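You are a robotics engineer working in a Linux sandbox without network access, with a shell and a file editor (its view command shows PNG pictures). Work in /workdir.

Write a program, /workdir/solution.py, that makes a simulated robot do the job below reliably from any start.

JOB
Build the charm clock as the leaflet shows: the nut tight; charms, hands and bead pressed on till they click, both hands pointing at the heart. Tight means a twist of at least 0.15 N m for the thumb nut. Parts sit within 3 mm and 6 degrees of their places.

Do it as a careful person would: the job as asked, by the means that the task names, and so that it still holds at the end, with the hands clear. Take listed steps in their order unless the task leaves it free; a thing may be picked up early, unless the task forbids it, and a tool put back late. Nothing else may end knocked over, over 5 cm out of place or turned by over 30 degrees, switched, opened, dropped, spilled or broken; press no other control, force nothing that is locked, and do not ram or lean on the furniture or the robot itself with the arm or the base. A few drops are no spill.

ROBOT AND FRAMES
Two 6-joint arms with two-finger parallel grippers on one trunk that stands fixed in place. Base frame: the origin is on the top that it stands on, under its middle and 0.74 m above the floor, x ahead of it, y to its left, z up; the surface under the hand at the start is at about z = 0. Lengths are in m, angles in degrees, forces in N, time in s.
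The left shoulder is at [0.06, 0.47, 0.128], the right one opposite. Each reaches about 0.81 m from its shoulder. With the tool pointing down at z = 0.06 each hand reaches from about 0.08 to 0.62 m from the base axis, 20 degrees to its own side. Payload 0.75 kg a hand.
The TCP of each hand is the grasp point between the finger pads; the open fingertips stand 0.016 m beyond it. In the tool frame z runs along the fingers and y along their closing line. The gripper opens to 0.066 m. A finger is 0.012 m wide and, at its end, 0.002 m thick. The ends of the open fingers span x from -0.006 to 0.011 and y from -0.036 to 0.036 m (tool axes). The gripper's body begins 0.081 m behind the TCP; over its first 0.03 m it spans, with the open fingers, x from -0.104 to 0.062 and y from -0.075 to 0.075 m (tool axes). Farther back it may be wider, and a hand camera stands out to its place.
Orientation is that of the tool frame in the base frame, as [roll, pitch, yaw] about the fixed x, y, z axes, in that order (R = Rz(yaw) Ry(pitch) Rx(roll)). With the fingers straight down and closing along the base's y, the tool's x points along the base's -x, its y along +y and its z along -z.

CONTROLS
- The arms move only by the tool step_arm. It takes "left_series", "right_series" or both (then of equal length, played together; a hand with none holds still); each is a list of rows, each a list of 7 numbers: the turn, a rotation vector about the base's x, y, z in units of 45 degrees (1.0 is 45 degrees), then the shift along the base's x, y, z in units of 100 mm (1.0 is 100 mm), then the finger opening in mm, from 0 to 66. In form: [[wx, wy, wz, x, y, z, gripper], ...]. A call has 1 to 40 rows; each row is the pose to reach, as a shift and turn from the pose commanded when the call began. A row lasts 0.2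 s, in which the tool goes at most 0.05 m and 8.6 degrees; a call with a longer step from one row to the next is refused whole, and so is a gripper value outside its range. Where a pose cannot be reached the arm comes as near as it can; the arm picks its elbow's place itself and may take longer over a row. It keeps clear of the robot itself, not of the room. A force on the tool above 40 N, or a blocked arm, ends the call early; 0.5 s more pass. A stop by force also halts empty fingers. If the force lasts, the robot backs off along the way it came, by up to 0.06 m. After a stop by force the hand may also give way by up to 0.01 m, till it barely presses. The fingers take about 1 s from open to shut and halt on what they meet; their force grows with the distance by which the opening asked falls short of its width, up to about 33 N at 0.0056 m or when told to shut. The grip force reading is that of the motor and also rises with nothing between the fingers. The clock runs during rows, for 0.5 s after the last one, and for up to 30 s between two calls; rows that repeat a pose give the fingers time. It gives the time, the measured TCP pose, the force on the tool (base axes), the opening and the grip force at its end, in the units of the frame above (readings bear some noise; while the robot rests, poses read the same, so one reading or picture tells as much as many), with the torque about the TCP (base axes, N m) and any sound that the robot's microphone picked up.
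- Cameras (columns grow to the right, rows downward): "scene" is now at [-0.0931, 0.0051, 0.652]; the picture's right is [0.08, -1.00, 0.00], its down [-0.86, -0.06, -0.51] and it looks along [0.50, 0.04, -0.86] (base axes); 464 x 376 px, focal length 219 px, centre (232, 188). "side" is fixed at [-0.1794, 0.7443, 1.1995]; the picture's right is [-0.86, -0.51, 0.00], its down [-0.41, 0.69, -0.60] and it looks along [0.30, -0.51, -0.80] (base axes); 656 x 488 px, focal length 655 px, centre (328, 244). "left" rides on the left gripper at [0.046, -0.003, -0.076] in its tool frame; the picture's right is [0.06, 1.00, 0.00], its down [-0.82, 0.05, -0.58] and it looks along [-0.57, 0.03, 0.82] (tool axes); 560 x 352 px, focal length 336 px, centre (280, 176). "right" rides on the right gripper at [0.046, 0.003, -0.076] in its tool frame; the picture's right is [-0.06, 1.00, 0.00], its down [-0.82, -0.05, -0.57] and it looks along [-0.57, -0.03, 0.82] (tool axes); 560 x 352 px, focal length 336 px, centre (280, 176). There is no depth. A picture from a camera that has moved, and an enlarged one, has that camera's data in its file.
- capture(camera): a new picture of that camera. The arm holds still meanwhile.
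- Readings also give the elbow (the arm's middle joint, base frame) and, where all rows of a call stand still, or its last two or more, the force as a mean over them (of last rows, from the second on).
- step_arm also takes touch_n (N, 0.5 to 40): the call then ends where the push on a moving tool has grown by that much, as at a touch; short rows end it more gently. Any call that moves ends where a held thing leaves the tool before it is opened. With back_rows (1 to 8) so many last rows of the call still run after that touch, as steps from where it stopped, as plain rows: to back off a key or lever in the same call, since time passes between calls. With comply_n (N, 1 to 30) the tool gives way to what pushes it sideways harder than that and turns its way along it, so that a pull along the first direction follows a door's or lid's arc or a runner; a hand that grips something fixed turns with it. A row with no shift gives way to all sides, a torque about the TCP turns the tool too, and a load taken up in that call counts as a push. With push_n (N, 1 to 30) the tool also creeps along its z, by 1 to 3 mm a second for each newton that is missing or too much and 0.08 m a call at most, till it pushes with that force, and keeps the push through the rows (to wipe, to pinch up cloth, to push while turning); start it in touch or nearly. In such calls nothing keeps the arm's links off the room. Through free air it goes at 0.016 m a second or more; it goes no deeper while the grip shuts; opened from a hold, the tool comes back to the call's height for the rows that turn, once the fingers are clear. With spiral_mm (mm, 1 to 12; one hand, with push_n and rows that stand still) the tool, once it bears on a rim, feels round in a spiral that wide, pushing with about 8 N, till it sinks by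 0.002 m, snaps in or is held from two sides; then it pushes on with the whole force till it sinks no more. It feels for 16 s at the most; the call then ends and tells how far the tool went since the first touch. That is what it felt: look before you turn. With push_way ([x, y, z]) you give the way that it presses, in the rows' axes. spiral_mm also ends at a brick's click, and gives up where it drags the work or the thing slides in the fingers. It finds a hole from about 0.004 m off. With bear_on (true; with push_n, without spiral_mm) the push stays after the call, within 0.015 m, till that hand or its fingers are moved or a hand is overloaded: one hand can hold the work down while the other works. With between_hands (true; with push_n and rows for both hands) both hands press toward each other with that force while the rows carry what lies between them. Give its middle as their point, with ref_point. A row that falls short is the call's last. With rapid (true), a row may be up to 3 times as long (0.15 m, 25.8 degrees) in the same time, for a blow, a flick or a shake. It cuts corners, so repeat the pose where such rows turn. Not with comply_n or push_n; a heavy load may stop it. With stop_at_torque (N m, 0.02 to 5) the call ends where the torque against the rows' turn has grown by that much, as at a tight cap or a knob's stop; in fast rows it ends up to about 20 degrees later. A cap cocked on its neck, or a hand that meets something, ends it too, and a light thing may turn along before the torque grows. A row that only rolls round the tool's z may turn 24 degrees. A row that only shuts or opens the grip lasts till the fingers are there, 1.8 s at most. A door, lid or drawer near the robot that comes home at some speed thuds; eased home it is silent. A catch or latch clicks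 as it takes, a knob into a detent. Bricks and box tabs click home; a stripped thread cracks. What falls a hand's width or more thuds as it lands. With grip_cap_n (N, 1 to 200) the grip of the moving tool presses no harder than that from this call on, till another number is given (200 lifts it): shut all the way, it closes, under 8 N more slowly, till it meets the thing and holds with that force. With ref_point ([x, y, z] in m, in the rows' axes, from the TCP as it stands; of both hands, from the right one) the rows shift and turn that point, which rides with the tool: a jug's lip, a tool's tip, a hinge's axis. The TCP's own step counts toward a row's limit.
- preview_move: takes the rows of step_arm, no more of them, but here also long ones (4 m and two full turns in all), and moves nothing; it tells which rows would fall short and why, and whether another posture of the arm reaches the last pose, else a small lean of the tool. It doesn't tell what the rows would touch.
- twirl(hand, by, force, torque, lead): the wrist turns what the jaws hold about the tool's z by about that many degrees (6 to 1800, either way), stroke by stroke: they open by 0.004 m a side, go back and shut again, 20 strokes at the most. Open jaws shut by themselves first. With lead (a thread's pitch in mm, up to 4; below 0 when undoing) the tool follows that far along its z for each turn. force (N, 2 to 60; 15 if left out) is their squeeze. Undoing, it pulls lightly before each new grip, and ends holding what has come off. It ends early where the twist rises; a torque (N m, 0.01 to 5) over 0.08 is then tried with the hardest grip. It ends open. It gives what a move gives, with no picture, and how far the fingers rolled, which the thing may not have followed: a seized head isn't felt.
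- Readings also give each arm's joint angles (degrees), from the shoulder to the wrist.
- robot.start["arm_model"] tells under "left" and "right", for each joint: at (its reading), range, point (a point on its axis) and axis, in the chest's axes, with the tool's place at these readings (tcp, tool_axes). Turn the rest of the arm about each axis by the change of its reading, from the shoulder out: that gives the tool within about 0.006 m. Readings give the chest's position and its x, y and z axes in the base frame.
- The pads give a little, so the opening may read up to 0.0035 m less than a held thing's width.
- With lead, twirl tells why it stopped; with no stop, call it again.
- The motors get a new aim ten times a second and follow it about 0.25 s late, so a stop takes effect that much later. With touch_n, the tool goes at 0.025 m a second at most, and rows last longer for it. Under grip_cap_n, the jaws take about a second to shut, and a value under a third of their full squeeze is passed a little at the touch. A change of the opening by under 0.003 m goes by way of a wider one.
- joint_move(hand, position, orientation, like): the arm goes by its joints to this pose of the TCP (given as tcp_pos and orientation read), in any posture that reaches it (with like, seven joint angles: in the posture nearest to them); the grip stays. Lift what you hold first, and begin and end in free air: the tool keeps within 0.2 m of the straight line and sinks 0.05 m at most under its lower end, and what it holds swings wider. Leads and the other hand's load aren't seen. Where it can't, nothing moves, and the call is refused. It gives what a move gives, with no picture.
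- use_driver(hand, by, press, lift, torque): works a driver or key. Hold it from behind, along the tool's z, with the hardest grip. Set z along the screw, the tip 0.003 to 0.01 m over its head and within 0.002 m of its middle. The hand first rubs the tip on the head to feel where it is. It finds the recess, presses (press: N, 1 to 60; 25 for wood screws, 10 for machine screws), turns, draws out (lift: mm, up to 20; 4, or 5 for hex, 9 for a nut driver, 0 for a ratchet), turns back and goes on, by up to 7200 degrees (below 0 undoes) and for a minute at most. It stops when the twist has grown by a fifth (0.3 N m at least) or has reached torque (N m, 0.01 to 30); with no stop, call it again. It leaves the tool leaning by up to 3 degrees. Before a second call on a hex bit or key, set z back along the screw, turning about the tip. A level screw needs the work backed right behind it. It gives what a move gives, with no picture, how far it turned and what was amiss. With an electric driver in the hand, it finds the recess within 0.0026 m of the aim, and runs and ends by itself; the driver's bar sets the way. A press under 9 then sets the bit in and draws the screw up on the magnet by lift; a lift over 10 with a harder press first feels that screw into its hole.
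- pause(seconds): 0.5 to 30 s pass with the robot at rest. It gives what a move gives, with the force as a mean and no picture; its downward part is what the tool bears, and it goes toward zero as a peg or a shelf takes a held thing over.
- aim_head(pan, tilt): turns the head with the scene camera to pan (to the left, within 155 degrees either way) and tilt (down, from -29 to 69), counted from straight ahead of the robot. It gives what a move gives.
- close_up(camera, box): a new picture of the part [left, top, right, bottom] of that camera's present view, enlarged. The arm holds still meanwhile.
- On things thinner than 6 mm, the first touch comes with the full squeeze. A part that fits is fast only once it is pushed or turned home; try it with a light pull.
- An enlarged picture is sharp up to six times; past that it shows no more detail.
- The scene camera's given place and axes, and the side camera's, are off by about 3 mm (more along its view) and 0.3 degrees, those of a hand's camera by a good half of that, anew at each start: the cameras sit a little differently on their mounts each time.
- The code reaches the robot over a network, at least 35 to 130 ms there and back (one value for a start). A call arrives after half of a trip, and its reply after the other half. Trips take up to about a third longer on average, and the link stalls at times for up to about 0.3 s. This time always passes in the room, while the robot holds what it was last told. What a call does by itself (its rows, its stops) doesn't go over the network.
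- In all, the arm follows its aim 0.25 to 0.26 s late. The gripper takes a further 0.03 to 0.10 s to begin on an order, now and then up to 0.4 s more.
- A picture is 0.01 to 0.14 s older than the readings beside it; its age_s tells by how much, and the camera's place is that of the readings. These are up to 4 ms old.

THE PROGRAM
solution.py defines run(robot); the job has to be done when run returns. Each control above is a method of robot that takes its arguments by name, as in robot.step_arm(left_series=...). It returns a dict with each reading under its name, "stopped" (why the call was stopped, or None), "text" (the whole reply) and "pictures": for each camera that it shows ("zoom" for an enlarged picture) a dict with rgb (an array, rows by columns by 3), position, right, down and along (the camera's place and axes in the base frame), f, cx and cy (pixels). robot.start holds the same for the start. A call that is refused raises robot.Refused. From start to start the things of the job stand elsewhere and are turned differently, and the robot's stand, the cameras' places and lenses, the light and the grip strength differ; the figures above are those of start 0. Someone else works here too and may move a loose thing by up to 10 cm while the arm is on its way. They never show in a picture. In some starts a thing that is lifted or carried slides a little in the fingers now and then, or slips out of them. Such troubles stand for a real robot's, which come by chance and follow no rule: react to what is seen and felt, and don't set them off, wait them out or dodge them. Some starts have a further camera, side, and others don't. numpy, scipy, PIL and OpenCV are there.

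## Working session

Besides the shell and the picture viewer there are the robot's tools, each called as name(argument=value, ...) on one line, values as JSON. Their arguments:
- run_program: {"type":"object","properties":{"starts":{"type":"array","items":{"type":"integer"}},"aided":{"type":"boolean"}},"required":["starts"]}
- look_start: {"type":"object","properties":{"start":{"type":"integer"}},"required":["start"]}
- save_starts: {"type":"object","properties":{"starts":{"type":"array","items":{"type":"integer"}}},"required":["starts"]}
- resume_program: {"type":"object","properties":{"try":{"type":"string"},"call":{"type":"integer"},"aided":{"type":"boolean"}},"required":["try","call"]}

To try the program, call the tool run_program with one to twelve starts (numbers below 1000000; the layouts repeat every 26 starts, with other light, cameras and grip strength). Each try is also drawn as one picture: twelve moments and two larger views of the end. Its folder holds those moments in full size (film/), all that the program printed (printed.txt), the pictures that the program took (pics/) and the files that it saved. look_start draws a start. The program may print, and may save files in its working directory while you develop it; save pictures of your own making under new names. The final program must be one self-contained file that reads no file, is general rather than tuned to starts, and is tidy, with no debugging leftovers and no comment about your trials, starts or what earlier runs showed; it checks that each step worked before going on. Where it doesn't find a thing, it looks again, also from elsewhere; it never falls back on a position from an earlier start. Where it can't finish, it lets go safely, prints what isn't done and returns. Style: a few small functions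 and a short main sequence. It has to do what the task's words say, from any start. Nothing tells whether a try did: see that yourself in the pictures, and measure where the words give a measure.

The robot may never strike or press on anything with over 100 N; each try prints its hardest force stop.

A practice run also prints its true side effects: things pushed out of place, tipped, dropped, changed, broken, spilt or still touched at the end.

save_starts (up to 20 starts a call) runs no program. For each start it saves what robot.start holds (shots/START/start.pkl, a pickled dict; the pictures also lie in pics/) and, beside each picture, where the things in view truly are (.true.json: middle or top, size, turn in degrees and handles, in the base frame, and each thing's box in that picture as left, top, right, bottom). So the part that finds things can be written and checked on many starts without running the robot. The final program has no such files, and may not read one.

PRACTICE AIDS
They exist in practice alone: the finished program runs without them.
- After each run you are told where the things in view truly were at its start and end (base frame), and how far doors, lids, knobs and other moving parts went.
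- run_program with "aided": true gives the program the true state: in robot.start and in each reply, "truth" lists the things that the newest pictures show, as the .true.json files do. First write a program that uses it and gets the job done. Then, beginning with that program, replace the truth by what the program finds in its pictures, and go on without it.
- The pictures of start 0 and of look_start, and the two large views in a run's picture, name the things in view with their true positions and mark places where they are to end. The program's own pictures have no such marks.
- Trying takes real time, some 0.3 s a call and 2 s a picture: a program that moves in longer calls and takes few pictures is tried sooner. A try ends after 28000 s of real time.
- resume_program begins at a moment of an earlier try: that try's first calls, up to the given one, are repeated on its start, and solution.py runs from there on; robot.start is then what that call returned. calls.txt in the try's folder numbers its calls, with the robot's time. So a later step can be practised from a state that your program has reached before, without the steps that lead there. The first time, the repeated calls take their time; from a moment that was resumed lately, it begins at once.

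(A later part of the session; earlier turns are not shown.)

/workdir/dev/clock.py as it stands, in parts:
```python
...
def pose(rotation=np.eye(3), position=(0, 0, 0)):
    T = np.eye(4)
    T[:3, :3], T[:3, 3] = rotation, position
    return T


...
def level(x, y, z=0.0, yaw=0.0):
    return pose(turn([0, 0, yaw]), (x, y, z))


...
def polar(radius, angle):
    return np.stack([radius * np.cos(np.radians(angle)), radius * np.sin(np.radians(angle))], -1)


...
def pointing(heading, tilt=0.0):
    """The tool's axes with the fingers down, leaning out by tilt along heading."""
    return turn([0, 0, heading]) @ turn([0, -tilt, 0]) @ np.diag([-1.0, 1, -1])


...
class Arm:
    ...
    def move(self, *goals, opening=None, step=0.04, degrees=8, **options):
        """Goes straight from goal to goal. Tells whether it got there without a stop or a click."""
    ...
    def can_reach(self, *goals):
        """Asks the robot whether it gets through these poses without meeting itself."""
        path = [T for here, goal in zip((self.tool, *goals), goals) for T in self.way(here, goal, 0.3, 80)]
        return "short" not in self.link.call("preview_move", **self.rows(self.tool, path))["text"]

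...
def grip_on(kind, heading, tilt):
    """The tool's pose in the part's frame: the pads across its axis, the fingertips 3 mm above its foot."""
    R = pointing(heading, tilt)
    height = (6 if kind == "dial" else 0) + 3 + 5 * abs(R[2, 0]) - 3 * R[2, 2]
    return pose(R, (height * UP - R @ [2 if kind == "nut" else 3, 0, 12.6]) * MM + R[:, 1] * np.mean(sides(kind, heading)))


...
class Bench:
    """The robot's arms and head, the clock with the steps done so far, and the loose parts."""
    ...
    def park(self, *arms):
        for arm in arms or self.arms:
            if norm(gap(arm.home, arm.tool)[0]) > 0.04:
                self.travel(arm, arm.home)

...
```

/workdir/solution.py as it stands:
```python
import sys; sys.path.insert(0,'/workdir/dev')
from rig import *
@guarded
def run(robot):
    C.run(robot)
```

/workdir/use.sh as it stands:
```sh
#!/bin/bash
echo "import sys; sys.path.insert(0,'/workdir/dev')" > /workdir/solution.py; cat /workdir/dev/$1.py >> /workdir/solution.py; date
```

run_program(starts=[157,158,172,175,178,180,169,163,164,174,160,165], aided=true)

```text
start 157: the program ran to its end; ended at 570 s after 1444 calls; force stops 0; side effects: none; picture: runs/036_start157/film.png
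truly, at the start (base frame, m): clock case middle [0.281, 0.035, 0.037], turned -165.0 degrees; clock dial middle [0.271, 0.45, 0.016], turned 83.0 degrees; thumb nut middle [0.43, 0.196, 0.005], turned -86.0 degrees; flower charm middle [0.111, -0.054, 0.006], turned -2.0 degrees; star charm middle [0.025, -0.099, 0.006], turned 94.0 degrees; flower charm middle [0.102, -0.197, 0.006], turned 143.0 degrees; heart charm middle [0.038, -0.345, 0.006], turned -75.0 degrees; flower charm middle [0.14, -0.131, 0.006], turned -173.0 degrees; flower charm middle [0.223, -0.24, 0.006], turned -90.0 degrees; star charm middle [0.376, -0.193, 0.006], turned -11.0 degrees; flower charm middle [0.208, -0.368, 0.006], turned -98.0 degrees; flower charm middle [0.26, -0.142, 0.006], turned 0.0 degrees; star charm middle [0.284, -0.189, 0.006], turned 6.0 degrees; flower charm middle [0.281, -0.262, 0.006], turned -6.0 degrees; flower charm middle [0.374, -0.313, 0.006], turned -98.0 degrees; hour hand middle [0.15, 0.278, 0.005], turned -19.0 degrees
truly, at the end (base frame, m): clock case middle [0.278, 0.039, 0.037], turned -159.0 degrees; clock dial middle [0.278, 0.04, 0.032], turned -159.0 degrees; thumb nut middle [0.278, 0.039, 0.044], turned -124.0 degrees; flower charm middle [0.111, -0.054, 0.006], turned -2.0 degrees; star charm middle [0.025, -0.099, 0.006], turned 94.0 degrees; flower charm middle [0.102, -0.197, 0.006], turned 143.0 degrees; heart charm middle [0.038, -0.345, 0.006], turned -75.0 degrees; flower charm middle [0.14, -0.131, 0.006], turned -173.0 degrees; flower charm middle [0.223, -0.24, 0.006], turned -90.0 degrees; star charm middle [0.376, -0.193, 0.006], turned -11.0 degrees; flower charm middle [0.208, -0.368, 0.006], turned -98.0 degrees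; flower charm middle [0.26, -0.142, 0.006], turned 0.0 degrees; star charm middle [0.284, -0.189, 0.006], turned 6.0 degrees; flower charm middle [0.281, -0.262, 0.006], turned -6.0 degrees; flower charm middle [0.374, -0.313, 0.006], turned -98.0 degrees; hour hand middle [0.15, 0.278, 0.005], turned -19.0 degrees
heart at 12: the heart is out of reach
heart at 12: the fingers did not get around the heart
heart at 12: the fingers did not get around the heart
heart at 12: the fingers did not get around the heart
heart at 12: the fingers did not get around the heart
heart at 12: no loose heart was found
heart at 12: the fingers did not get around the heart
heart at 12: no loose heart was found
Not done: heart at 12, star at 3, star at 6, star at 9, blue flower at 1, blue flower at 4, blue flower at 7, blue flower at 10, pink flower at 2, pink flower at 5, pink flower at 8, pink flower at 11, hour hand, minute hand, bead

start 158: the program ran to its end; ended at 670 s after 774 calls; force stops 0; side effects: none; picture: runs/036_start158/film.png
truly, at the start (base frame, m): clock case middle [0.343, -0.039, 0.037], turned -89.0 degrees; clock dial middle [0.265, 0.302, 0.016], turned 103.0 degrees; thumb nut middle [0.244, -0.267, 0.005], turned 166.0 degrees; flower charm middle [0.059, -0.177, 0.006], turned 87.0 degrees; star charm middle [0.108, -0.229, 0.006], turned 79.0 degrees; flower charm middle [0.062, -0.339, 0.006], turned 81.0 degrees; heart charm middle [0.337, -0.509, 0.006], turned -179.0 degrees; flower charm middle [0.291, -0.218, 0.006], turned -70.0 degrees; flower charm middle [0.308, -0.314, 0.006], turned -21.0 degrees; star charm middle [0.232, -0.33, 0.006], turned -67.0 degrees; flower charm middle [0.195, -0.414, 0.006],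 turned -62.0 degrees; flower charm middle [0.38, -0.219, 0.006], turned 20.0 degrees; star charm middle [0.222, -0.184, 0.006], turned 118.0 degrees; flower charm middle [0.383, -0.381, 0.006], turned -141.0 degrees; flower charm middle [0.38, -0.463, 0.006], turned -85.0 degrees; hour hand middle [0.172, 0.075, 0.005], turned 16.0 degrees
truly, at the end (base frame, m): clock case middle [0.337, -0.047, 0.037], turned -80.0 degrees; clock dial middle [0.336, -0.047, 0.032], turned -80.0 degrees; thumb nut middle [0.337, -0.047, 0.044], turned 168.0 degrees; flower charm middle [0.312, -0.115, 0.036], turned 64.0 degrees; star charm middle [0.35, -0.118, 0.036], turned 64.0 degrees; flower charm middle [0.392, 0.001, 0.036], turned -152.0 degrees; heart charm middle [0.409, -0.033, 0.036], turned -79.0 degrees; flower charm middle [0.384, -0.104, 0.036], turned -80.0 degrees; flower charm middle [0.407, -0.072, 0.036], turned -7.0 degrees; star charm middle [0.325, 0.026, 0.036], turned -7.0 degrees; flower charm middle [0.288, 0.011, 0.036], turned 136.0 degrees; flower charm middle [0.362, 0.024, 0.036], turned 65.0 degrees; star charm middle [0.263, -0.059, 0.036], turned 136.0 degrees; flower charm middle [0.267, -0.022, 0.036], turned -79.0 degrees; flower charm middle [0.281, -0.094, 0.036], turned -7.0 degrees; hour hand middle [0.355, -0.044, 0.055], turned -79.0 degrees
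hour hand: the hour hand is not where it was
bead: the bead is not where it was
The clock is built.

start 172: the program ran to its end; ended at 822 s after 626 calls; force stops 0; side effects: none; picture: runs/036_start172/film.png
truly, at the start (base frame, m): clock case middle [0.308, -0.083, 0.037], turned -95.0 degrees; clock dial middle [0.222, 0.274, 0.014], turned 82.0 degrees; thumb nut middle [0.139, -0.026, 0.005], turned 23.0 degrees; flower charm middle [0.156, -0.256, 0.006], turned -3.0 degrees; star charm middle [0.11, -0.186, 0.006], turned -168.0 degrees; flower charm middle [0.219, -0.387, 0.006], turned -3.0 degrees; heart charm middle [0.037, -0.32, 0.006], turned -76.0 degrees; flower charm middle [0.301, -0.25, 0.006], turned 121.0 degrees; flower charm middle [0.319, -0.318, 0.006], turned -104.0 degrees; star charm middle [0.313, -0.395, 0.006], turned 37.0 degrees; flower charm middle [0.41, -0.445, 0.006], turned -71.0 degrees; flower charm middle [0.362, -0.26, 0.006], turned 98.0 degrees; star charm middle [0.417, -0.266, 0.006], turned 165.0 degrees; flower charm middle [0.404, -0.354, 0.006], turned 67.0 degrees; flower charm middle [0.389, -0.526, 0.006], turned -144.0 degrees; hour hand middle [0.12, 0.074, 0.005], turned 3.0 degrees
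truly, at the end (base frame, m): clock case middle [0.306, -0.086, 0.037], turned -86.0 degrees; clock dial middle [0.307, -0.086, 0.032], turned -87.0 degrees; thumb nut middle [0.306, -0.086, 0.044], turned -3.0 degrees; flower charm middle [0.156, -0.256, 0.006], turned -3.0 degrees; star charm middle [0.11, -0.186, 0.006], turned -168.0 degrees; flower charm middle [0.219, -0.387, 0.006], turned -3.0 degrees; heart charm middle [0.434, -0.149, 0.008], turned -170.0 degrees; flower charm middle [0.301, -0.25, 0.006], turned 121.0 degrees; flower charm middle [0.319, -0.318, 0.006], turned -104.0 degrees; star charm middle [0.313, -0.395, 0.006], turned 37.0 degrees; flower charm middle [0.41, -0.445, 0.006], turned -71.0 degrees; flower charm middle [0.362, -0.26, 0.006], turned 98.0 degrees; star charm middle [0.417, -0.266, 0.006], turned 165.0 degrees; flower charm middle [0.404, -0.354, 0.006], turned 67.0 degrees; flower charm middle [0.389, -0.526, 0.006], turned -144.0 degrees; hour hand middle [0.12, 0.074, 0.005], turned 3.0 degrees
heart at 12: the heart is not where it was
heart at 12: the heart slipped out
heart at 12: the heart at 12 did not click
heart at 12: the heart at 12 did not click
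heart at 12: the heart at 12 did not click
heart at 12: the heart at 12 did not click
heart at 12: the heart has turned between the fingers
heart at 12: the heart slipped out
Not done: heart at 12, star at 3, star at 6, star at 9, blue flower at 1, blue flower at 4, blue flower at 7, blue flower at 10, pink flower at 2, pink flower at 5, pink flower at 8, pink flower at 11, hour hand, minute hand, bead

start 175: the program ran to its end; ended at 1413 s after 1305 calls; force stops 0; side effects: none; picture: runs/036_start175/film.png
truly, at the start (base frame, m): clock case middle [0.268, 0.018, 0.037], turned -91.0 degrees; clock dial middle [0.349, 0.412, 0.016], turned -168.0 degrees; thumb nut middle [0.273, 0.15, 0.005], turned -176.0 degrees; flower charm middle [0.117, 0.005, 0.006], turned 66.0 degrees; star charm middle [0.158, -0.139, 0.006], turned 103.0 degrees; flower charm middle [0.105, -0.26, 0.006], turned -151.0 degrees; heart charm middle [0.051, -0.285, 0.006], turned -48.0 degrees; flower charm middle [0.228, -0.124, 0.006], turned 88.0 degrees; flower charm middle [0.229, -0.186, 0.006], turned -33.0 degrees; star charm middle [0.373, -0.255, 0.006], turned 43.0 degrees; flower charm middle [0.086, -0.344, 0.006], turned -62.0 degrees; flower charm middle [0.305, -0.165, 0.006], turned 72.0 degrees; star charm middle [0.388, -0.129, 0.006], turned 144.0 degrees; flower charm middle [0.293, -0.266, 0.006], turned -161.0 degrees; flower charm middle [0.342, -0.356, 0.006], turned -175.0 degrees; hour hand middle [0.2, 0.194, 0.005], turned -32.0 degrees
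truly, at the end (base frame, m): clock case middle [0.266, 0.167, 0.037], turned -103.0 degrees; clock dial middle [0.266, 0.167, 0.032], turned -103.0 degrees; thumb nut middle [0.266, 0.167, 0.044], turned 140.0 degrees; flower charm middle [0.321, 0.117, 0.036], turned 41.0 degrees; star charm middle [0.194, 0.185, 0.036], turned 113.0 degrees; flower charm middle [0.287, 0.096, 0.036], turned -175.0 degrees; heart charm middle [0.339, 0.15, 0.036], turned -103.0 degrees; flower charm middle [0.246, 0.239, 0.036], turned 41.0 degrees; flower charm middle [0.217, 0.113, 0.036], turned -31.0 degrees; star charm middle [0.251, 0.096, 0.036], turned 41.0 degrees; flower charm middle [0.337, 0.189, 0.036], turned 113.0 degrees; flower charm middle [0.317, 0.22, 0.036], turned -103.0 degrees; star charm middle [0.282, 0.239, 0.036], turned -175.0 degrees; flower charm middle [0.212, 0.217, 0.036], turned -103.0 degrees; flower charm middle [0.195, 0.145, 0.036], turned -103.0 degrees; hour hand middle [0.393, 0.401, 0.003], turned 91.0 degrees
heart at 12: the heart is not where it was
blue flower at 7: the blue flower slipped out
pink flower at 11: the fingers did not get around the pink flower
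hour hand: the hour hand slipped out
hour hand: the hour hand is not where it was
hour hand: the hour hand has turned between the fingers
hour hand: the hour hand did not click
hour hand: the hour hand did not click
hour hand: the hour hand did not click
hour hand: the hour hand did not click
hour hand: the hour hand did not click
Not done: hour hand, minute hand, bead

start 178: the program ran to its end; ended at 626 s after 603 calls; force stops 0; side effects: none; picture: runs/036_start178/film.png
truly, at the start (base frame, m): clock case middle [0.321, -0.059, 0.037], turned -86.0 degrees; clock dial middle [0.29, 0.363, 0.01], turned -134.0 degrees; thumb nut middle [0.361, 0.208, 0.005], turned -42.0 degrees; flower charm middle [0.137, -0.149, 0.006], turned 39.0 degrees; star charm middle [0.163, -0.205, 0.006], turned 100.0 degrees; flower charm middle [0.201, -0.351, 0.006], turned 144.0 degrees; heart charm middle [0.27, -0.438, 0.006], turned 122.0 degrees; flower charm middle [0.337, -0.249, 0.006], turned -92.0 degrees; flower charm middle [0.373, -0.313, 0.006], turned -49.0 degrees; star charm middle [0.226, -0.276, 0.006], turned 30.0 degrees; flower charm middle [0.144, -0.362, 0.006], turned 31.0 degrees; flower charm middle [0.386, -0.215, 0.006], turned -113.0 degrees; star charm middle [0.441, -0.282, 0.006], turned 96.0 degrees; flower charm middle [0.452, -0.419, 0.006], turned -160.0 degrees; flower charm middle [0.419, -0.472, 0.006], turned 20.0 degrees; hour hand middle [0.151, 0.058, 0.005], turned 21.0 degrees
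truly, at the end (base frame, m): clock case middle [0.313, -0.072, 0.037], turned -84.0 degrees; clock dial middle [0.313, -0.071, 0.032], turned -83.0 degrees; thumb nut middle [0.313, -0.072, 0.044], turned -85.0 degrees; flower charm middle [0.246, -0.041, 0.036], turned 61.0 degrees; star charm middle [0.306, 0.003, 0.036], turned 60.0 degrees; flower charm middle [0.269, -0.012, 0.036], turned -156.0 degrees; heart charm middle [0.387, -0.063, 0.036], turned -83.0 degrees; flower charm middle [0.358, -0.132, 0.036], turned -84.0 degrees; flower charm middle [0.382, -0.101, 0.036], turned -11.0 degrees; star charm middle [0.241, -0.079, 0.036], turned 60.0 degrees; flower charm middle [0.373, -0.028, 0.036], turned -84.0 degrees; flower charm middle [0.284, -0.14, 0.036], turned -83.0 degrees; star charm middle [0.321, -0.144, 0.036], turned 132.0 degrees; flower charm middle [0.343, -0.004, 0.036], turned -83.0 degrees; flower charm middle [0.255, -0.115, 0.036], turned 61.0 degrees; hour hand middle [0.332, -0.07, 0.055], turned -84.0 degrees
The clock is built.

start 180: the program ran to its end; ended at 1189 s after 1069 calls; force stops 0; side effects: none; picture: runs/036_start180/film.png
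truly, at the start (base frame, m): clock case middle [0.31, 0.071, 0.037], turned 88.0 degrees; clock dial middle [0.325, 0.422, 0.018], turned -59.0 degrees; thumb nut middle [0.467, 0.003, 0.005], turned -49.0 degrees; flower charm middle [0.133, -0.073, 0.006], turned 54.0 degrees; star charm middle [0.071, -0.064, 0.006], turned -14.0 degrees; flower charm middle [0.189, -0.229, 0.006], turned 7.0 degrees; heart charm middle [0.211, -0.41, 0.006], turned -17.0 degrees; flower charm middle [0.246, -0.112, 0.006], turned -78.0 degrees; flower charm middle [0.355, -0.217, 0.006], turned -30.0 degrees; star charm middle [0.412, -0.156, 0.006], turned -1.0 degrees; flower charm middle [0.32, -0.285, 0.006], turned 162.0 degrees; flower charm middle [0.271, -0.172, 0.006], turned 172.0 degrees; star charm middle [0.238, -0.237, 0.006], turned 179.0 degrees; flower charm middle [0.457, -0.276, 0.006], turned -175.0 degrees; flower charm middle [0.33, -0.394, 0.006], turned 157.0 degrees; hour hand middle [0.108, 0.184, 0.005], turned -4.0 degrees
truly, at the end (base frame, m): clock case middle [0.291, 0.103, 0.037], turned 89.0 degrees; clock dial middle [0.29, 0.103, 0.032], turned 88.0 degrees; thumb nut middle [0.291, 0.103, 0.045], turned -62.0 degrees; flower charm middle [0.228, 0.143, 0.036], turned 30.0 degrees; star charm middle [0.294, 0.178, 0.036], turned 16.0 degrees; flower charm middle [0.356, 0.139, 0.036], turned 88.0 degrees; heart charm middle [0.216, 0.106, 0.036], turned 88.0 degrees; flower charm middle [0.256, 0.169, 0.036], turned 16.0 degrees; flower charm middle [0.354, 0.064, 0.036], turned 16.0 degrees; star charm middle [0.365, 0.1, 0.036], turned -56.0 degrees; flower charm middle [0.224, 0.068, 0.036], turned -127.0 degrees; flower charm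 middle [0.329, 0.165, 0.036], turned -127.0 degrees; star charm middle [0.286, 0.03, 0.036], turned 161.0 degrees; flower charm middle [0.25, 0.04, 0.036], turned -128.0 degrees; flower charm middle [0.324, 0.037, 0.036], turned -129.0 degrees; hour hand middle [0.272, 0.104, 0.055], turned 89.0 degrees
star at 6: the arm was stopped
star at 6: the arm was stopped
star at 9: the arm was stopped
star at 6: the arm was stopped
The clock is built.

start 169: the program ran to its end; ended at 627 s after 638 calls; force stops 0; side effects: none; picture: runs/036_start169/film.png
truly, at the start (base frame, m): clock case middle [0.228, 0.03, 0.037], turned 88.0 degrees; clock dial middle [0.225, 0.336, 0.016], turned 1.0 degrees; thumb nut middle [0.051, 0.29, 0.005], turned 136.0 degrees; flower charm middle [0.118, -0.217, 0.006], turned -78.0 degrees; star charm middle [0.153, -0.159, 0.006], turned 146.0 degrees; flower charm middle [0.209, -0.27, 0.006], turned -89.0 degrees; heart charm middle [0.239, -0.385, 0.006], turned -119.0 degrees; flower charm middle [0.254, -0.135, 0.006], turned -40.0 degrees; flower charm middle [0.269, -0.211, 0.006], turned -53.0 degrees; star charm middle [0.264, -0.285, 0.006], turned -3.0 degrees; flower charm middle [0.349, -0.332, 0.006], turned 164.0 degrees; flower charm middle [0.378, -0.072, 0.006], turned -138.0 degrees; star charm middle [0.327, -0.183, 0.006], turned -178.0 degrees; flower charm middle [0.404, -0.252, 0.006], turned -146.0 degrees; flower charm middle [0.18, -0.406, 0.006], turned -172.0 degrees; hour hand middle [0.221, 0.209, 0.005], turned -35.0 degrees
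truly, at the end (base frame, m): clock case middle [0.221, 0.035, 0.037], turned 96.0 degrees; clock dial middle [0.221, 0.035, 0.032], turned 96.0 degrees; thumb nut middle [0.221, 0.035, 0.044], turned 154.0 degrees; flower charm middle [0.191, -0.033, 0.036], turned -48.0 degrees; star charm middle [0.212, 0.109, 0.036], turned 168.0 degrees; flower charm middle [0.178, 0.095, 0.036], turned -48.0 degrees; heart charm middle [0.147, 0.028, 0.036], turned 95.0 degrees; flower charm middle [0.282, 0.078, 0.036], turned -48.0 degrees; flower charm middle [0.289, 0.004, 0.036], turned -48.0 degrees; star charm middle [0.296, 0.043, 0.036], turned 24.0 degrees; flower charm middle [0.263, -0.025, 0.036], turned 168.0 degrees; flower charm middle [0.153, 0.065, 0.036], turned -120.0 degrees; star charm middle [0.227, -0.038, 0.036], turned 168.0 degrees; flower charm middle [0.251, 0.102, 0.036], turned -119.0 degrees; flower charm middle [0.161, -0.007, 0.036], turned 96.0 degrees; hour hand middle [0.202, 0.033, 0.055], turned 96.0 degrees
minute hand: the minute hand is not where it was
The clock is built.

start 163: the program ran to its end; ended at 1407 s after 1301 calls; force stops 0; side effects: none; picture: runs/036_start163/film.png
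truly, at the start (base frame, m): clock case middle [0.272, 0.102, 0.037], turned 120.0 degrees; clock dial middle [0.376, 0.401, 0.016], turned -70.0 degrees; thumb nut middle [0.458, 0.007, 0.005], turned 42.0 degrees; flower charm middle [0.191, -0.081, 0.006], turned 64.0 degrees; star charm middle [0.208, -0.249, 0.006], turned 72.0 degrees; flower charm middle [0.271, -0.162, 0.006], turned 163.0 degrees; heart charm middle [0.308, -0.391, 0.006], turned -135.0 degrees; flower charm middle [0.331, -0.101, 0.006], turned -64.0 degrees; flower charm middle [0.368, -0.158, 0.006], turned 1.0 degrees; star charm middle [0.345, -0.252, 0.006], turned 40.0 degrees; flower charm middle [0.367, -0.351, 0.006], turned 70.0 degrees; flower charm middle [0.416, -0.07, 0.006], turned 119.0 degrees; star charm middle [0.464, -0.18, 0.006], turned 176.0 degrees; flower charm middle [0.413, -0.162, 0.006], turned -177.0 degrees; flower charm middle [0.317, -0.302, 0.006], turned -88.0 degrees; hour hand middle [0.185, 0.32, 0.005], turned -13.0 degrees
truly, at the end (base frame, m): clock case middle [0.282, 0.156, 0.037], turned 109.0 degrees; clock dial middle [0.281, 0.156, 0.032], turned 110.0 degrees; thumb nut middle [0.282, 0.156, 0.045], turned 35.0 degrees; flower charm middle [0.209, 0.169, 0.036], turned 38.0 degrees; star charm middle [0.255, 0.227, 0.036], turned 111.0 degrees; flower charm middle [0.327, 0.213, 0.036], turned -177.0 degrees; heart charm middle [0.212, 0.13, 0.036], turned 110.0 degrees; flower charm middle [0.224, 0.203, 0.036], turned -106.0 degrees; flower charm middle [0.355, 0.145, 0.036], turned 39.0 degrees; star charm middle [0.351, 0.183, 0.036], turned 39.0 degrees; flower charm middle [0.367, -0.351, 0.006], turned 70.0 degrees; flower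 charm middle [0.292, 0.229, 0.036], turned -178.0 degrees; star charm middle [0.307, 0.086, 0.036], turned -105.0 degrees; flower charm middle [0.268, 0.083, 0.036], turned -178.0 degrees; flower charm middle [0.317, -0.302, 0.006], turned -88.0 degrees; hour hand middle [0.185, 0.32, 0.005], turned -13.0 degrees
star at 9: the clock is not where it was
star at 9: the arm was stopped
star at 6: the arm was stopped
star at 6: the arm was stopped
star at 9: the arm was stopped
star at 9: the arm was stopped
star at 9: the arm was stopped
star at 6: the arm was stopped
star at 3: the arm was stopped
star at 3: the star slipped out
heart at 12: the clock is not where it was
heart at 12: the heart slipped out
heart at 12: the clock is not where it was
heart at 12: the arm was stopped
blue flower at 10: the blue flower has turned between the fingers
star at 6: the clock is not where it was
star at 6: the dial was not found
star at 6: the dial was not found
star at 6: the dial was not found
star at 6: the dial was not found
Not done: star at 6, pink flower at 8, pink flower at 11, hour hand, minute hand, bead

start 164: the program ran to its end; ended at 689 s after 726 calls; force stops 0; side effects: none; picture: runs/036_start164/film.png
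truly, at the start (base frame, m): clock case middle [0.437, 0.002, 0.037], turned 5.0 degrees; clock dial middle [0.218, 0.298, 0.013], turned 74.0 degrees; thumb nut middle [0.199, 0.062, 0.005], turned -160.0 degrees; flower charm middle [0.245, -0.024, 0.006], turned 64.0 degrees; star charm middle [0.202, -0.201, 0.006], turned -127.0 degrees; flower charm middle [0.286, -0.367, 0.006], turned -139.0 degrees; heart charm middle [0.19, -0.425, 0.006], turned -133.0 degrees; flower charm middle [0.279, -0.155, 0.006], turned 90.0 degrees; flower charm middle [0.368, -0.147, 0.006], turned -13.0 degrees; star charm middle [0.292, -0.272, 0.006], turned 24.0 degrees; flower charm middle [0.387, -0.387, 0.006], turned -96.0 degrees; flower charm middle [0.31, -0.206, 0.006], turned -109.0 degrees; star charm middle [0.504, -0.171, 0.006], turned 151.0 degrees; flower charm middle [0.416, -0.281, 0.006], turned -164.0 degrees; flower charm middle [0.351, -0.264, 0.006], turned 0.0 degrees; minute hand middle [0.317, 0.229, 0.004], turned -10.0 degrees
truly, at the end (base frame, m): clock case middle [0.401, 0.035, 0.037], turned 3.0 degrees; clock dial middle [0.401, 0.035, 0.032], turned 4.0 degrees; thumb nut middle [0.401, 0.035, 0.044], turned -168.0 degrees; flower charm middle [0.434, 0.102, 0.036], turned 79.0 degrees; star charm middle [0.473, 0.039, 0.036], turned -141.0 degrees; flower charm middle [0.359, 0.096, 0.036], turned -141.0 degrees; heart charm middle [0.396, 0.109, 0.036], turned 4.0 degrees; flower charm middle [0.462, 0.076, 0.036], turned 148.0 degrees; flower charm middle [0.369, -0.031, 0.036], turned 4.0 degrees; star charm middle [0.327, 0.031, 0.036], turned 75.0 degrees; flower charm middle [0.442, -0.028, 0.036], turned -66.0 degrees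; flower charm middle [0.335, 0.067, 0.036], turned -68.0 degrees; star charm middle [0.404, -0.038, 0.036], turned 148.0 degrees; flower charm middle [0.466, 0.001, 0.036], turned -140.0 degrees; flower charm middle [0.34, -0.006, 0.036], turned 4.0 degrees; hour hand middle [0.4, 0.054, 0.055], turned 4.0 degrees
The clock is built.

start 174: the program ran to its end; ended at 801 s after 756 calls; force stops 0; side effects: none; picture: runs/036_start174/film.png
truly, at the start (base frame, m): clock case middle [0.183, 0.202, 0.037], turned -154.0 degrees; clock dial middle [0.297, 0.591, 0.016], turned -169.0 degrees; thumb nut middle [0.43, 0.29, 0.005], turned 151.0 degrees; flower charm middle [0.197, 0.006, 0.006], turned -127.0 degrees; star charm middle [0.226, -0.049, 0.006], turned -87.0 degrees; flower charm middle [0.116, -0.078, 0.006], turned -53.0 degrees; heart charm middle [0.26, -0.18, 0.006], turned 26.0 degrees; flower charm middle [0.455, 0.1, 0.006], turned 16.0 degrees; flower charm middle [0.328, -0.008, 0.006], turned -49.0 degrees; star charm middle [0.272, 0.015, 0.006], turned 8.0 degrees; flower charm middle [0.337, -0.142, 0.006], turned 12.0 degrees; flower charm middle [0.389, 0.108, 0.006], turned 143.0 degrees; star charm middle [0.423, -0.071, 0.006], turned 73.0 degrees; flower charm middle [0.5, -0.142, 0.006], turned 159.0 degrees; flower charm middle [0.574, -0.227, 0.006], turned -163.0 degrees; hour hand middle [0.379, 0.297, 0.005], turned -16.0 degrees
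truly, at the end (base frame, m): clock case middle [0.167, 0.236, 0.037], turned -158.0 degrees; clock dial middle [0.168, 0.235, 0.032], turned -158.0 degrees; thumb nut middle [0.167, 0.236, 0.044], turned 93.0 degrees; flower charm middle [0.094, 0.244, 0.036], turned -85.0 degrees; star charm middle [0.237, 0.263, 0.036], turned -13.0 degrees; flower charm middle [0.109, 0.28, 0.036], turned -85.0 degrees; heart charm middle [0.196, 0.167, 0.036], turned -158.0 degrees; flower charm middle [0.123, 0.177, 0.036], turned -14.0 degrees; flower charm middle [0.179, 0.308, 0.036], turned -14.0 degrees; star charm middle [0.1, 0.207, 0.036], turned -16.0 degrees; flower charm middle [0.213, 0.294, 0.036], turned 59.0 degrees; flower charm middle [0.157, 0.163, 0.036], turned 130.0 degrees; star charm middle [0.14, 0.305, 0.036], turned 59.0 degrees; flower charm middle [0.24, 0.225, 0.036], turned -157.0 degrees; flower charm middle [0.226, 0.189, 0.036], turned -86.0 degrees; hour hand middle [0.174, 0.218, 0.055], turned -159.0 degrees
dial: the dial slipped out
heart at 12: the arm was stopped
The clock is built.

start 160: the program ran to its end; ended at 653 s after 602 calls; force stops 1, the hardest at 42 N; side effects: none; picture: runs/036_start160/film.png
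truly, at the start (base frame, m): clock case middle [0.336, 0.017, 0.037], turned -86.0 degrees; clock dial middle [0.49, 0.285, 0.024], turned 132.0 degrees; thumb nut middle [0.254, 0.157, 0.005], turned 71.0 degrees; flower charm middle [0.12, -0.207, 0.006], turned -135.0 degrees; star charm middle [0.252, -0.252, 0.006], turned 109.0 degrees; flower charm middle [0.179, -0.219, 0.006], turned 24.0 degrees; heart charm middle [0.282, -0.337, 0.006], turned 82.0 degrees; flower charm middle [0.425, -0.236, 0.006], turned -71.0 degrees; flower charm middle [0.215, -0.132, 0.006], turned -53.0 degrees; star charm middle [0.42, -0.363, 0.006], turned -65.0 degrees; flower charm middle [0.314, -0.415, 0.006], turned 156.0 degrees; flower charm middle [0.494, -0.159, 0.006], turned 8.0 degrees; star charm middle [0.303, -0.159, 0.006], turned 2.0 degrees; flower charm middle [0.363, -0.255, 0.006], turned 46.0 degrees; flower charm middle [0.482, -0.379, 0.006], turned 34.0 degrees; hour hand middle [0.273, 0.223, 0.005], turned 32.0 degrees
truly, at the end (base frame, m): clock case middle [0.326, 0.023, 0.037], turned -76.0 degrees; clock dial middle [0.326, 0.023, 0.032], turned -76.0 degrees; thumb nut middle [0.326, 0.023, 0.044], turned 59.0 degrees; flower charm middle [0.306, -0.049, 0.036], turned -148.0 degrees; star charm middle [0.307, 0.095, 0.036], turned 140.0 degrees; flower charm middle [0.38, 0.075, 0.036], turned -4.0 degrees; heart charm middle [0.398, 0.041, 0.036], turned -75.0 degrees; flower charm middle [0.275, 0.076, 0.036], turned -4.0 degrees; flower charm middle [0.255, 0.042, 0.036], turned -76.0 degrees; star charm middle [0.256, 0.004, 0.036], turned -3.0 degrees; flower charm middle [0.273, -0.03, 0.036], turned -147.0 degrees; flower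 charm middle [0.346, 0.095, 0.036], turned 68.0 degrees; star charm middle [0.346, -0.049, 0.036], turned -3.0 degrees; flower charm middle [0.398, 0.004, 0.036], turned 69.0 degrees; flower charm middle [0.378, -0.029, 0.036], turned 69.0 degrees; hour hand middle [0.345, 0.028, 0.055], turned -75.0 degrees
star at 9: the star is not where it was
The clock is built.

start 165: the program ran to its end; ended at 663 s after 635 calls; force stops 0; side effects: none; picture: runs/036_start165/film.png
truly, at the start (base frame, m): clock case middle [0.342, -0.05, 0.037], turned -93.0 degrees; clock dial middle [0.379, 0.29, 0.014], turned 19.0 degrees; thumb nut middle [0.512, 0.085, 0.005], turned -152.0 degrees; flower charm middle [0.164, -0.123, 0.006], turned 92.0 degrees; star charm middle [0.223, -0.195, 0.006], turned -120.0 degrees; flower charm middle [0.146, -0.236, 0.006], turned -169.0 degrees; heart charm middle [0.198, -0.442, 0.006], turned -4.0 degrees; flower charm middle [0.406, -0.224, 0.006], turned -56.0 degrees; flower charm middle [0.334, -0.22, 0.006], turned -29.0 degrees; star charm middle [0.321, -0.323, 0.006], turned 121.0 degrees; flower charm middle [0.394, -0.369, 0.006], turned 85.0 degrees; flower charm middle [0.484, -0.196, 0.006], turned 146.0 degrees; star charm middle [0.508, -0.285, 0.006], turned 131.0 degrees; flower charm middle [0.417, -0.292, 0.006], turned -61.0 degrees; flower charm middle [0.477, -0.384, 0.006], turned 145.0 degrees; hour hand middle [0.223, 0.161, 0.005], turned -23.0 degrees
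truly, at the end (base frame, m): clock case middle [0.333, -0.06, 0.037], turned -93.0 degrees; clock dial middle [0.333, -0.059, 0.032], turned -94.0 degrees; thumb nut middle [0.333, -0.06, 0.044], turned -172.0 degrees; flower charm middle [0.272, -0.017, 0.036], turned 50.0 degrees; star charm middle [0.338, 0.014, 0.036], turned -94.0 degrees; flower charm middle [0.398, -0.026, 0.036], turned -165.0 degrees; heart charm middle [0.407, -0.064, 0.036], turned -93.0 degrees; flower charm middle [0.301, 0.007, 0.036], turned -22.0 degrees; flower charm middle [0.395, -0.1, 0.036], turned -22.0 degrees; star charm middle [0.327, -0.132, 0.036], turned 122.0 degrees; flower charm middle [0.365, -0.124, 0.036], turned 123.0 degrees; flower charm middle [0.373, 0.002, 0.036], turned -166.0 degrees; star charm middle [0.258, -0.054, 0.036], turned -166.0 degrees; flower charm middle [0.293, -0.121, 0.036], turned -22.0 degrees; flower charm middle [0.266, -0.092, 0.036], turned -165.0 degrees; hour hand middle [0.352, -0.061, 0.055], turned -95.0 degrees
dial: the dial is not where it was
hour hand: the hour hand is not where it was
The clock is built.
```

```bash
cd /workdir; awk '/STEP heart/{f=1} f' runs/036_start157/out.txt | grep -v -E 'preview|follow| held| release' | cut -c1-190 | head -50; grep -c preview runs/036_start157/out.txt
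```

```text
[179|196s] STEP heart at 12 real 252s
[189|196s] survey {'heart': [[46, -341]], 'star': [[288, -186], [380, -189], [30, -97]], 'blue flower': [[265, -139], [228, -235], [116, -50], [288, -260]], 'pink flower': [[147, -126], [382
[269|196s] PICK heart right cost 10.8 at [  46.3 -340.6    0.0] y151.8 t0.0 heading -251 tilt 22 spin 0
[270|216s]    r cmd[ -66.7  469.2 -123.9]67° got[ -69.9  463.8 -129.7] z154.2 F[-2.0 -3.3 -0.2] Tz0.05 w65.9 
[271|216s]  clock [278.7  30.2   4.2] y-65.8 t0.0 d [ -3.2 -13.6   4.2] lean [-4.4 -2.4  0.0] share 1.00
[272|222s]    r cmd[-216.3 -333.1 -100.4]53° got[-214.7 -328.2  -88.3] z66.3 F[0.6 0.8 2.1] Tz0.01 w37.0 
[273|222s]  sight heart [  33.1 -356.5    6.8] y15.1 t0.9 d [-13.2 -15.8   6.8] share 0.48
[435|222s] !! press_fit the heart is out of reach
[435|222s] TAKE_STOCK clicks 0 done 2
[436|243s]    r cmd[ 285.9 -135.9  214.2]110° got[ 285.2 -137.2  205.5] z271.3 F[-2.1 -0.1 -2.0] Tz-0.01 w37.0 
[438|243s] find_clock [281.9  43.8   0.0] y-69.0 t0.0 leaflet [480.0 -40.0   0.0] y0.0 t0.0
[439|243s] STEP heart at 12 real 413s
[449|243s] survey {'heart': [[46, -341]], 'star': [[288, -186], [379, -189], [30, -97]], 'blue flower': [[265, -139], [228, -235], [116, -50], [287, -260]], 'pink flower': [[146, -126], [382
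[475|243s] PICK heart right cost 5.8 at [  46.4 -340.9    0.0] y151.7 t0.0 heading 62 tilt 22 spin 0
[476|259s]    r cmd[-281.9  132.1 -217.1]64° got[-279.1  132.3 -187.8] z83.5 F[0.0 2.6 0.3] Tz-0.02 w37.0 row 21 (row 21: the arm would meet the robot's body; short by 0.023 m and 0.0 degree
[477|259s]  sight heart [  30.5 -349.4    9.1] y15.8 t0.2 d [-16.0  -8.5   9.1] share 0.56
[555|259s] PICK heart right cost 13.4 at [  30.5 -349.4    0.0] y15.8 t0.0 heading -254 tilt 22 spin 0
[556|271s]    r cmd[-20.4  -8.9 -28.8]44° got[-21.0  -3.4  -5.2] z77.8 F[-1.1  2.8 -0.4] Tz-0.04 w37.0 row 23 (row 23: the arm would meet the robot's body; short by 0.005 m and 0.0 degrees)
[557|271s]  sight heart [  32.7 -356.6    7.3] y15.6 t0.1 d [ 2.2 -7.1  7.3] share 1.00
[558|272s]    r cmd[  1.4  -7.8 -31.1]1° got[ 0.6 -2.8 -2.8] z75.1 F[0.8 1.0 1.5] Tz-0.03 w37.0 row 1 (row 1: the arm would meet the robot's body; short by 0.007 m and 0.0 degrees)
[559|273s]    r cmd[  0.8  -4.9 -28.7]1° got[ 0.1  0.0 -0.1] z75.0 F[-0.2  0.5  1.3] Tz-0.01 w37.0 row 1 (row 1: the arm would meet the robot's body; short by 0.015 m and 0.0 degrees)
[560|273s]  sight heart [  32.5 -356.5    7.3] y15.6 t0.2 d [-0.2  0.0  0.0] share 1.00
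[561|274s]    r cmd[  0.8  -5.4 -43.8]1° got[ 0.3 -0.8 -0.0] z74.9 F[0.3 1.1 0.6] Tz0.02 w37.0 row 1 (row 1: the arm would meet the robot's body; short by 0.015 m and 0.0 degrees)
[562|274s]    r cmd[  0.5  -4.7 -43.7]1° got[ 0.0 -0.1 -0.1] z74.8 F[-0.1  1.0  0.3] Tz0.00 w37.0 row 1 (row 1: the arm would meet the robot's body; short by 0.014 m and 0.0 degrees)
[563|275s]    r cmd[  0.5  -4.6 -43.6]1° got[0.0 0.0 0.0] z74.8 F[0.5 0.3 1.7] Tz-0.03 w37.0 row 1 (row 1: the arm would meet the robot's body; short by 0.015 m and 0.0 degrees)
[564|275s]  sight heart [  32.4 -356.6    7.2] y15.6 t0.3 d [-0.0 -0.1 -0.1] share 0.99
[565|276s]    r cmd[  0.8  -5.1 -43.7]1° got[ 0.3 -0.6 -0.0] z74.7 F[-0.1  0.1  0.9] Tz-0.02 w37.0 row 1 (row 1: the arm would meet the robot's body; short by 0.015 m and 0.0 degrees)
[566|277s]    r cmd[  0.5  -4.5 -43.7]1° got[ 0.0 -0.1 -0.1] z74.6 F[-0.3  0.8  0.3] Tz-0.04 w37.0 row 1 (row 1: the arm would meet the robot's body; short by 0.014 m and 0.0 degrees)
[567|278s]    r cmd[  0.5  -4.4 -43.6]1° got[ 0.0 -0.3  0.1] z74.7 F[-0.5  0.3  0.4] Tz0.00 w37.0 row 1 (row 1: the arm would meet the robot's body; short by 0.015 m and 0.0 degrees)
[568|278s]  sight heart [  32.5 -356.6    7.3] y15.6 t0.4 d [0.0 0.0 0.1] share 0.99
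[569|278s]    r cmd[  0.7  -4.9 -43.4]1° got[ 0.2 -0.9  0.2] z74.7 F[ 0.4  0.6 -0.7] Tz0.00 w37.0 row 1 (row 1: the arm would meet the robot's body; short by 0.015 m and 0.0 degrees)
[570|279s]    r cmd[  0.5  -4.0 -43.6]1° got[ 0.0 -0.1  0.0] z74.7 F[ 0.3  0.4 -0.8] Tz0.00 w37.0 row 1 (row 1: the arm would meet the robot's body; short by 0.014 m and 0.0 degrees)
[571|280s]    r cmd[  0.5  -3.9 -43.6]1° got[ 0.0  0.0 -0.1] z74.6 F[ 0.6 -1.0  0.5] Tz-0.01 w37.0 row 1 (row 1: the arm would meet the robot's body; short by 0.015 m and 0.0 degrees)
[572|280s]  sight heart [  32.5 -356.4    7.4] y15.5 t0.4 d [-0.0  0.1  0.1] share 1.00
[573|281s]    r cmd[  0.7  -4.7 -43.2]1° got[ 0.2 -1.0  0.2] z74.6 F[-0.2  0.2  0.3] Tz-0.03 w37.0 row 1 (row 1: the arm would meet the robot's body; short by 0.013 m and 0.0 degrees)
[574|282s]    r cmd[  0.5  -3.7 -43.4]1° got[0.0 0.0 0.0] z74.6 F[-0.4 -0.1  0.1] Tz0.00 w37.0 row 1 (row 1: the arm would meet the robot's body; short by 0.015 m and 0.0 degrees)
[575|282s]    r cmd[  0.5  -3.7 -43.4]1° got[0.1 0.0 0.0] z74.6 F[-0.3  0.6  0.3] Tz-0.03 w37.0 row 1 (row 1: the arm would meet the robot's body; short by 0.015 m and 0.0 degrees)
[576|282s]  sight heart [  32.5 -356.5    7.5] y15.6 t0.5 d [ 0.0 -0.1  0.1] share 0.99
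[577|283s]    r cmd[  0.6  -4.6 -43.2]1° got[ 0.2 -1.0  0.2] z74.6 F[-0.4  0.0 -0.3] Tz-0.01 w37.0 row 1 (row 1: the arm would meet the robot's body; short by 0.014 m and 0.0 degrees)
[578|284s]    r cmd[  0.4  -3.6 -43.3]1° got[ 0.0  0.0 -0.1] z74.5 F[-0.4  0.6  0.6] Tz-0.02 w37.0 row 1 (row 1: the arm would meet the robot's body; short by 0.013 m and 0.0 degrees)
[579|285s]    r cmd[  0.4  -3.6 -43.2]1° got[ 0.0  0.7 -0.6] z73.9 F[-0.1  0.7  1.3] Tz-0.01 w37.0 row 1 (row 1: the arm would meet the robot's body; short by 0.013 m and 0.0 degrees)
[580|285s]  sight heart [  32.7 -356.6    7.0] y15.4 t0.6 d [ 0.2 -0.1 -0.5] share 1.00
[581|286s]    r cmd[  0.9  -5.2 -42.9]1° got[ 0.2 -0.9  0.1] z73.8 F[ 0.4 -0.3  0.8] Tz-0.02 w37.0 row 1 (row 1: the arm would meet the robot's body; short by 0.015 m and 0.0 degrees)
[582|286s]    r cmd[  0.6  -4.3 -43.0]1° got[ 0.0 -0.1 -0.2] z73.6 F[ 0.6 -0.3  1.1] Tz-0.05 w37.0 row 1 (row 1: the arm would meet the robot's body; short by 0.015 m and 0.0 degrees)
[583|287s]    r cmd[  0.6  -4.2 -42.9]1° got[0.0 0.0 0.0] z73.6 F[-0.4 -0.8  0.9] Tz0.01 w37.0 row 1 (row 1: the arm would meet the robot's body; short by 0.015 m and 0.0 degrees)
[583|287s] !! pick_up the fingers did not get around the heart
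[583|287s] !! press_fit the fingers did not get around the heart
[583|287s] TAKE_STOCK clicks 0 done 2
[584|293s]    r cmd[ 300.0 -125.0  206.4]107° got[ 296.1 -122.7  201.7] z275.3 F[-2.9 -0.5 -2.4] Tz-0.01 w37.0 
[586|293s] find_clock [281.9  43.8   0.0] y-69.0 t0.0 leaflet [480.0 -40.0   0.0] y0.0 t0.0
896
```

```bash
cd /workdir && python3 - <<'E'
import pickle,re,collections
L=pickle.load(open('runs/036_start157/log.pkl','rb'))
c=collections.Counter()
for e in L:
    if e[1]=='preview_move':
        t=e[3]['text']; c[re.sub(r'[-\d.]+','#',t)[-230:]]+=1
for k,v in c.most_common(5): print(v,k,'\n')
e=L[560]; print(e[3]['text'][:900])
m=pickle.load(open('shots/1/start.pkl','rb'))['arm_model']['right']
print(m)
E
```

```text
757 right hand would fall short: row #, #, # (row #: the arm would meet the robot's body; short by # m and # degrees; no clear posture reaches the last pose from here) 

35 right hand would fall short: row #, # (row #: the arm would meet the robot's body; short by # m and # degrees; no clear posture reaches the last pose from here) 

34 every row is in reach 

34 right hand would fall short: row #, #, #, # (row #: joint # at its end (# is at the shoulder); short by # m and # degrees; no clear posture reaches the last pose from here) 

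33 right hand would fall short: row # (row #: the arm would meet the robot's body; short by # m and # degrees; no clear posture reaches the last pose from here; it does with the tool turned by [#, #, #] degrees about the base axes) 

t: 273.5
left_tcp_pos: [0.3313, 0.4669, 0.2969]
left_orientation: [177.7, -3.1, 179.5]
left_wrist_force: [-0.8, 0.3, 0.1]
left_wrist_torque: [0.02, -0.03, -0.02]
left_width: 0.0463
left_grasp_force: 0.0
left_joint angles: [2.3, -13.3, 0.0, 91.3, -2.3, 105.2, 1.1]
left_elbow: [0.0528, 0.4717, 0.4348]
right_tcp_pos: [0.0299, -0.3446, 0.0749]
right_orientation: [174.4, -23.5, -72.0]
right_wrist_force: [0.3, 1.1, 0.6]
right_wrist_torque: [-0.07, 0.03, 0.02]
right_width: 0.037
right_grasp_force: 0.0
right_joint angles: [99.9, -17.5, 0.0, 143.2, 2.4, 78.5, -8.0]
right_elbow: [0.0683, -0.5023, 0.4313]
right hand out of reach, approached as far as the arm can: row 1 (row 1: the arm would meet the robot's body; short by 0.015 m and 0.0 degrees)
right joints allow a turn about the tool's z of: [10.0, 0.0]
chest position: [-0.0, -0.0, 0.1282]
chest axes: [[1.0, 0.0, 0.0], [0.0, 1.0, 0.0], [0.0, 0.0
{'at': [32.42, -0.71, 0.0, 91.53, 0.13, 89.99, 32.16], 'range': [[-175.0, 175.0], [-104.0, 70.0], [0.0, 0.0], [2.0, 178.0], [-175.0, 175.0], [-105.0, 126.0], [-175.0, 175.0]], 'point': [[0.06, -0.47, -0.048], [0.06, -0.47, 0.0], [0.06, -0.47, 0.0], [0.1071, -0.4401, 0.3008], [0.2759, -0.3329, 0.2979], [0.3603, -0.2792, 0.2964], [0.359, -0.2798, 0.1917]], 'axis': [[0.0, 0.0, 1.0], [-0.5361, 0.8441, 0.0], [0.0, 0.0, 0.0], [-0.5361, 0.8441, 0.0], [0.844, 0.5361, -0.0144], [-0.5361, 0.8442, 0.0023], [-0.0132, -0.0057, -0.9999]], 'slides': [False, False, False, False, False, False, False], 'tcp': [0.3578, -0.2804, 0.0967], 'tool_axes': [[-0.9999, -0.0037, 0.0124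], [-0.0038, 1.0, -0.0057], [-0.0124, -0.0057, -0.9999]]}
```

```bash
cd /workdir && python3 - <<'E'
from PIL import Image
im=Image.open('/workdir/runs/036_start157/film.png'); print(im.size)
E
ls runs/036_start157/film; ls runs/036_start157/pics | grep -E '^(55[0-9]|56[0-9])' | head
```

```text
(1280, 1000)
00_0s.png
01_36s.png
02_70s.png
03_123s.png
04_195s.png
05_259s.png
06_329s.png
07_405s.png
08_451s.png
09_491s.png
10_530s.png
11_570s.png
```

```bash
cd /workdir && cat > dev/t7.py <<'E'
from rig import *
import rig
@guarded
def run(robot):
    b=C.Bench(robot); b.park(); arm=b.arms[0]
    rig.say=lambda *a:None
    for az in (103,):
        arm.move(C.pose(C.pointing(az),(*(arm.shoulder[:2]+C.polar(0.25,az-45)),0.15)),C.pose(C.pointing(az),(*(arm.shoulder[:2]+C.polar(0.24,az)),0.09)),opening=0.04)
        for tilt in (0,-15,-25,-35,-45,-55):
            row=[]
            for dh in (-150,-60,-45,-30,-15,0,15,30,45,60,150):
                def ok(r):
                    T=C.level(*(arm.shoulder[:2]+C.polar(r,az)),0.004)@C.grip_on('bead',az+dh,tilt*(1 if abs(dh)<90 else -1))
                    return arm.can_reach(T)
                lo,hi=0.06,0.22
                if not ok(hi): row.append('  -'); continue
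                for _ in range(6):
                    m=(lo+hi)/2
                    if ok(m): hi=m
                    else: lo=m
                row.append(f'{hi*1000:3.0f}')
            print(az,tilt,' '.join(row))
E
./use.sh t7
```

```text
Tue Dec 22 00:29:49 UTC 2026
```

run_program(starts=[157])

```text
start 157: the program ran to its end; ended at 9 s after 5 calls; force stops 0; side effects: none; picture: runs/037_start157/film.png
truly, at the start (base frame, m): clock case middle [0.281, 0.035, 0.037], turned -165.0 degrees; clock dial middle [0.271, 0.45, 0.016], turned 83.0 degrees; thumb nut middle [0.43, 0.196, 0.005], turned -86.0 degrees; flower charm middle [0.111, -0.054, 0.006], turned -2.0 degrees; star charm middle [0.025, -0.099, 0.006], turned 94.0 degrees; flower charm middle [0.102, -0.197, 0.006], turned 143.0 degrees; heart charm middle [0.038, -0.345, 0.006], turned -75.0 degrees; flower charm middle [0.14, -0.131, 0.006], turned -173.0 degrees; flower charm middle [0.223, -0.24, 0.006], turned -90.0 degrees; star charm middle [0.376, -0.193, 0.006], turned -11.0 degrees; flower charm middle [0.208, -0.368, 0.006], turned -98.0 degrees; flower charm middle [0.26, -0.142, 0.006], turned 0.0 degrees; star charm middle [0.284, -0.189, 0.006], turned 6.0 degrees; flower charm middle [0.281, -0.262, 0.006], turned -6.0 degrees; flower charm middle [0.374, -0.313, 0.006], turned -98.0 degrees; hour hand middle [0.15, 0.278, 0.005], turned -19.0 degrees
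truly, at the end (base frame, m): clock case middle [0.281, 0.035, 0.037], turned -165.0 degrees; clock dial middle [0.271, 0.45, 0.016], turned 83.0 degrees; thumb nut middle [0.43, 0.196, 0.005], turned -86.0 degrees; flower charm middle [0.111, -0.054, 0.006], turned -2.0 degrees; star charm middle [0.025, -0.099, 0.006], turned 94.0 degrees; flower charm middle [0.102, -0.197, 0.006], turned 143.0 degrees; heart charm middle [0.038, -0.345, 0.006], turned -75.0 degrees; flower charm middle [0.14, -0.131, 0.006], turned -173.0 degrees; flower charm middle [0.223, -0.24, 0.006], turned -90.0 degrees; star charm middle [0.376, -0.193, 0.006], turned -11.0 degrees; flower charm middle [0.208, -0.368, 0.006], turned -98.0 degrees; flower charm middle [0.26, -0.142, 0.006], turned 0.0 degrees; star charm middle [0.284, -0.189, 0.006], turned 6.0 degrees; flower charm middle [0.281, -0.262, 0.006], turned -6.0 degrees; flower charm middle [0.374, -0.313, 0.006], turned -98.0 degrees; hour hand middle [0.15, 0.278, 0.005], turned -19.0 degrees
Traceback (most recent call last):
  File "/workdir/dev/rig.py", line 31, in g
    if after: after(r,*a,**k)
              ~~~~~^^^^^^^^^^
  File "/workdir/dev/rig.py", line 49, in <lambda>
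    hook(C.Arm,'can_reach',lambda r,arm,*g:r or say('  preview',arm.side,g[1][:3,3]*1000,f'{C.heading_of(g[1]):.0f}',R.log[-1][3]['text'][25:110]))
                                                                         ~^^^
IndexError: tuple index out of range
```

```bash
cd /workdir && sed -i 's/g\[1\]\[:3,3\]\*1000,f.{C.heading_of(g\[1\]):.0f}./g[-1][:3,3]*1000,f"{C.heading_of(g[-1]):.0f}"/' dev/rig.py && grep -n "'can_reach'" dev/rig.py
```

```text
49:    hook(C.Arm,'can_reach',lambda r,arm,*g:r or say('  preview',arm.side,g[-1][:3,3]*1000,f"{C.heading_of(g[-1]):.0f}",R.log[-1][3]['text'][25:110]))
```

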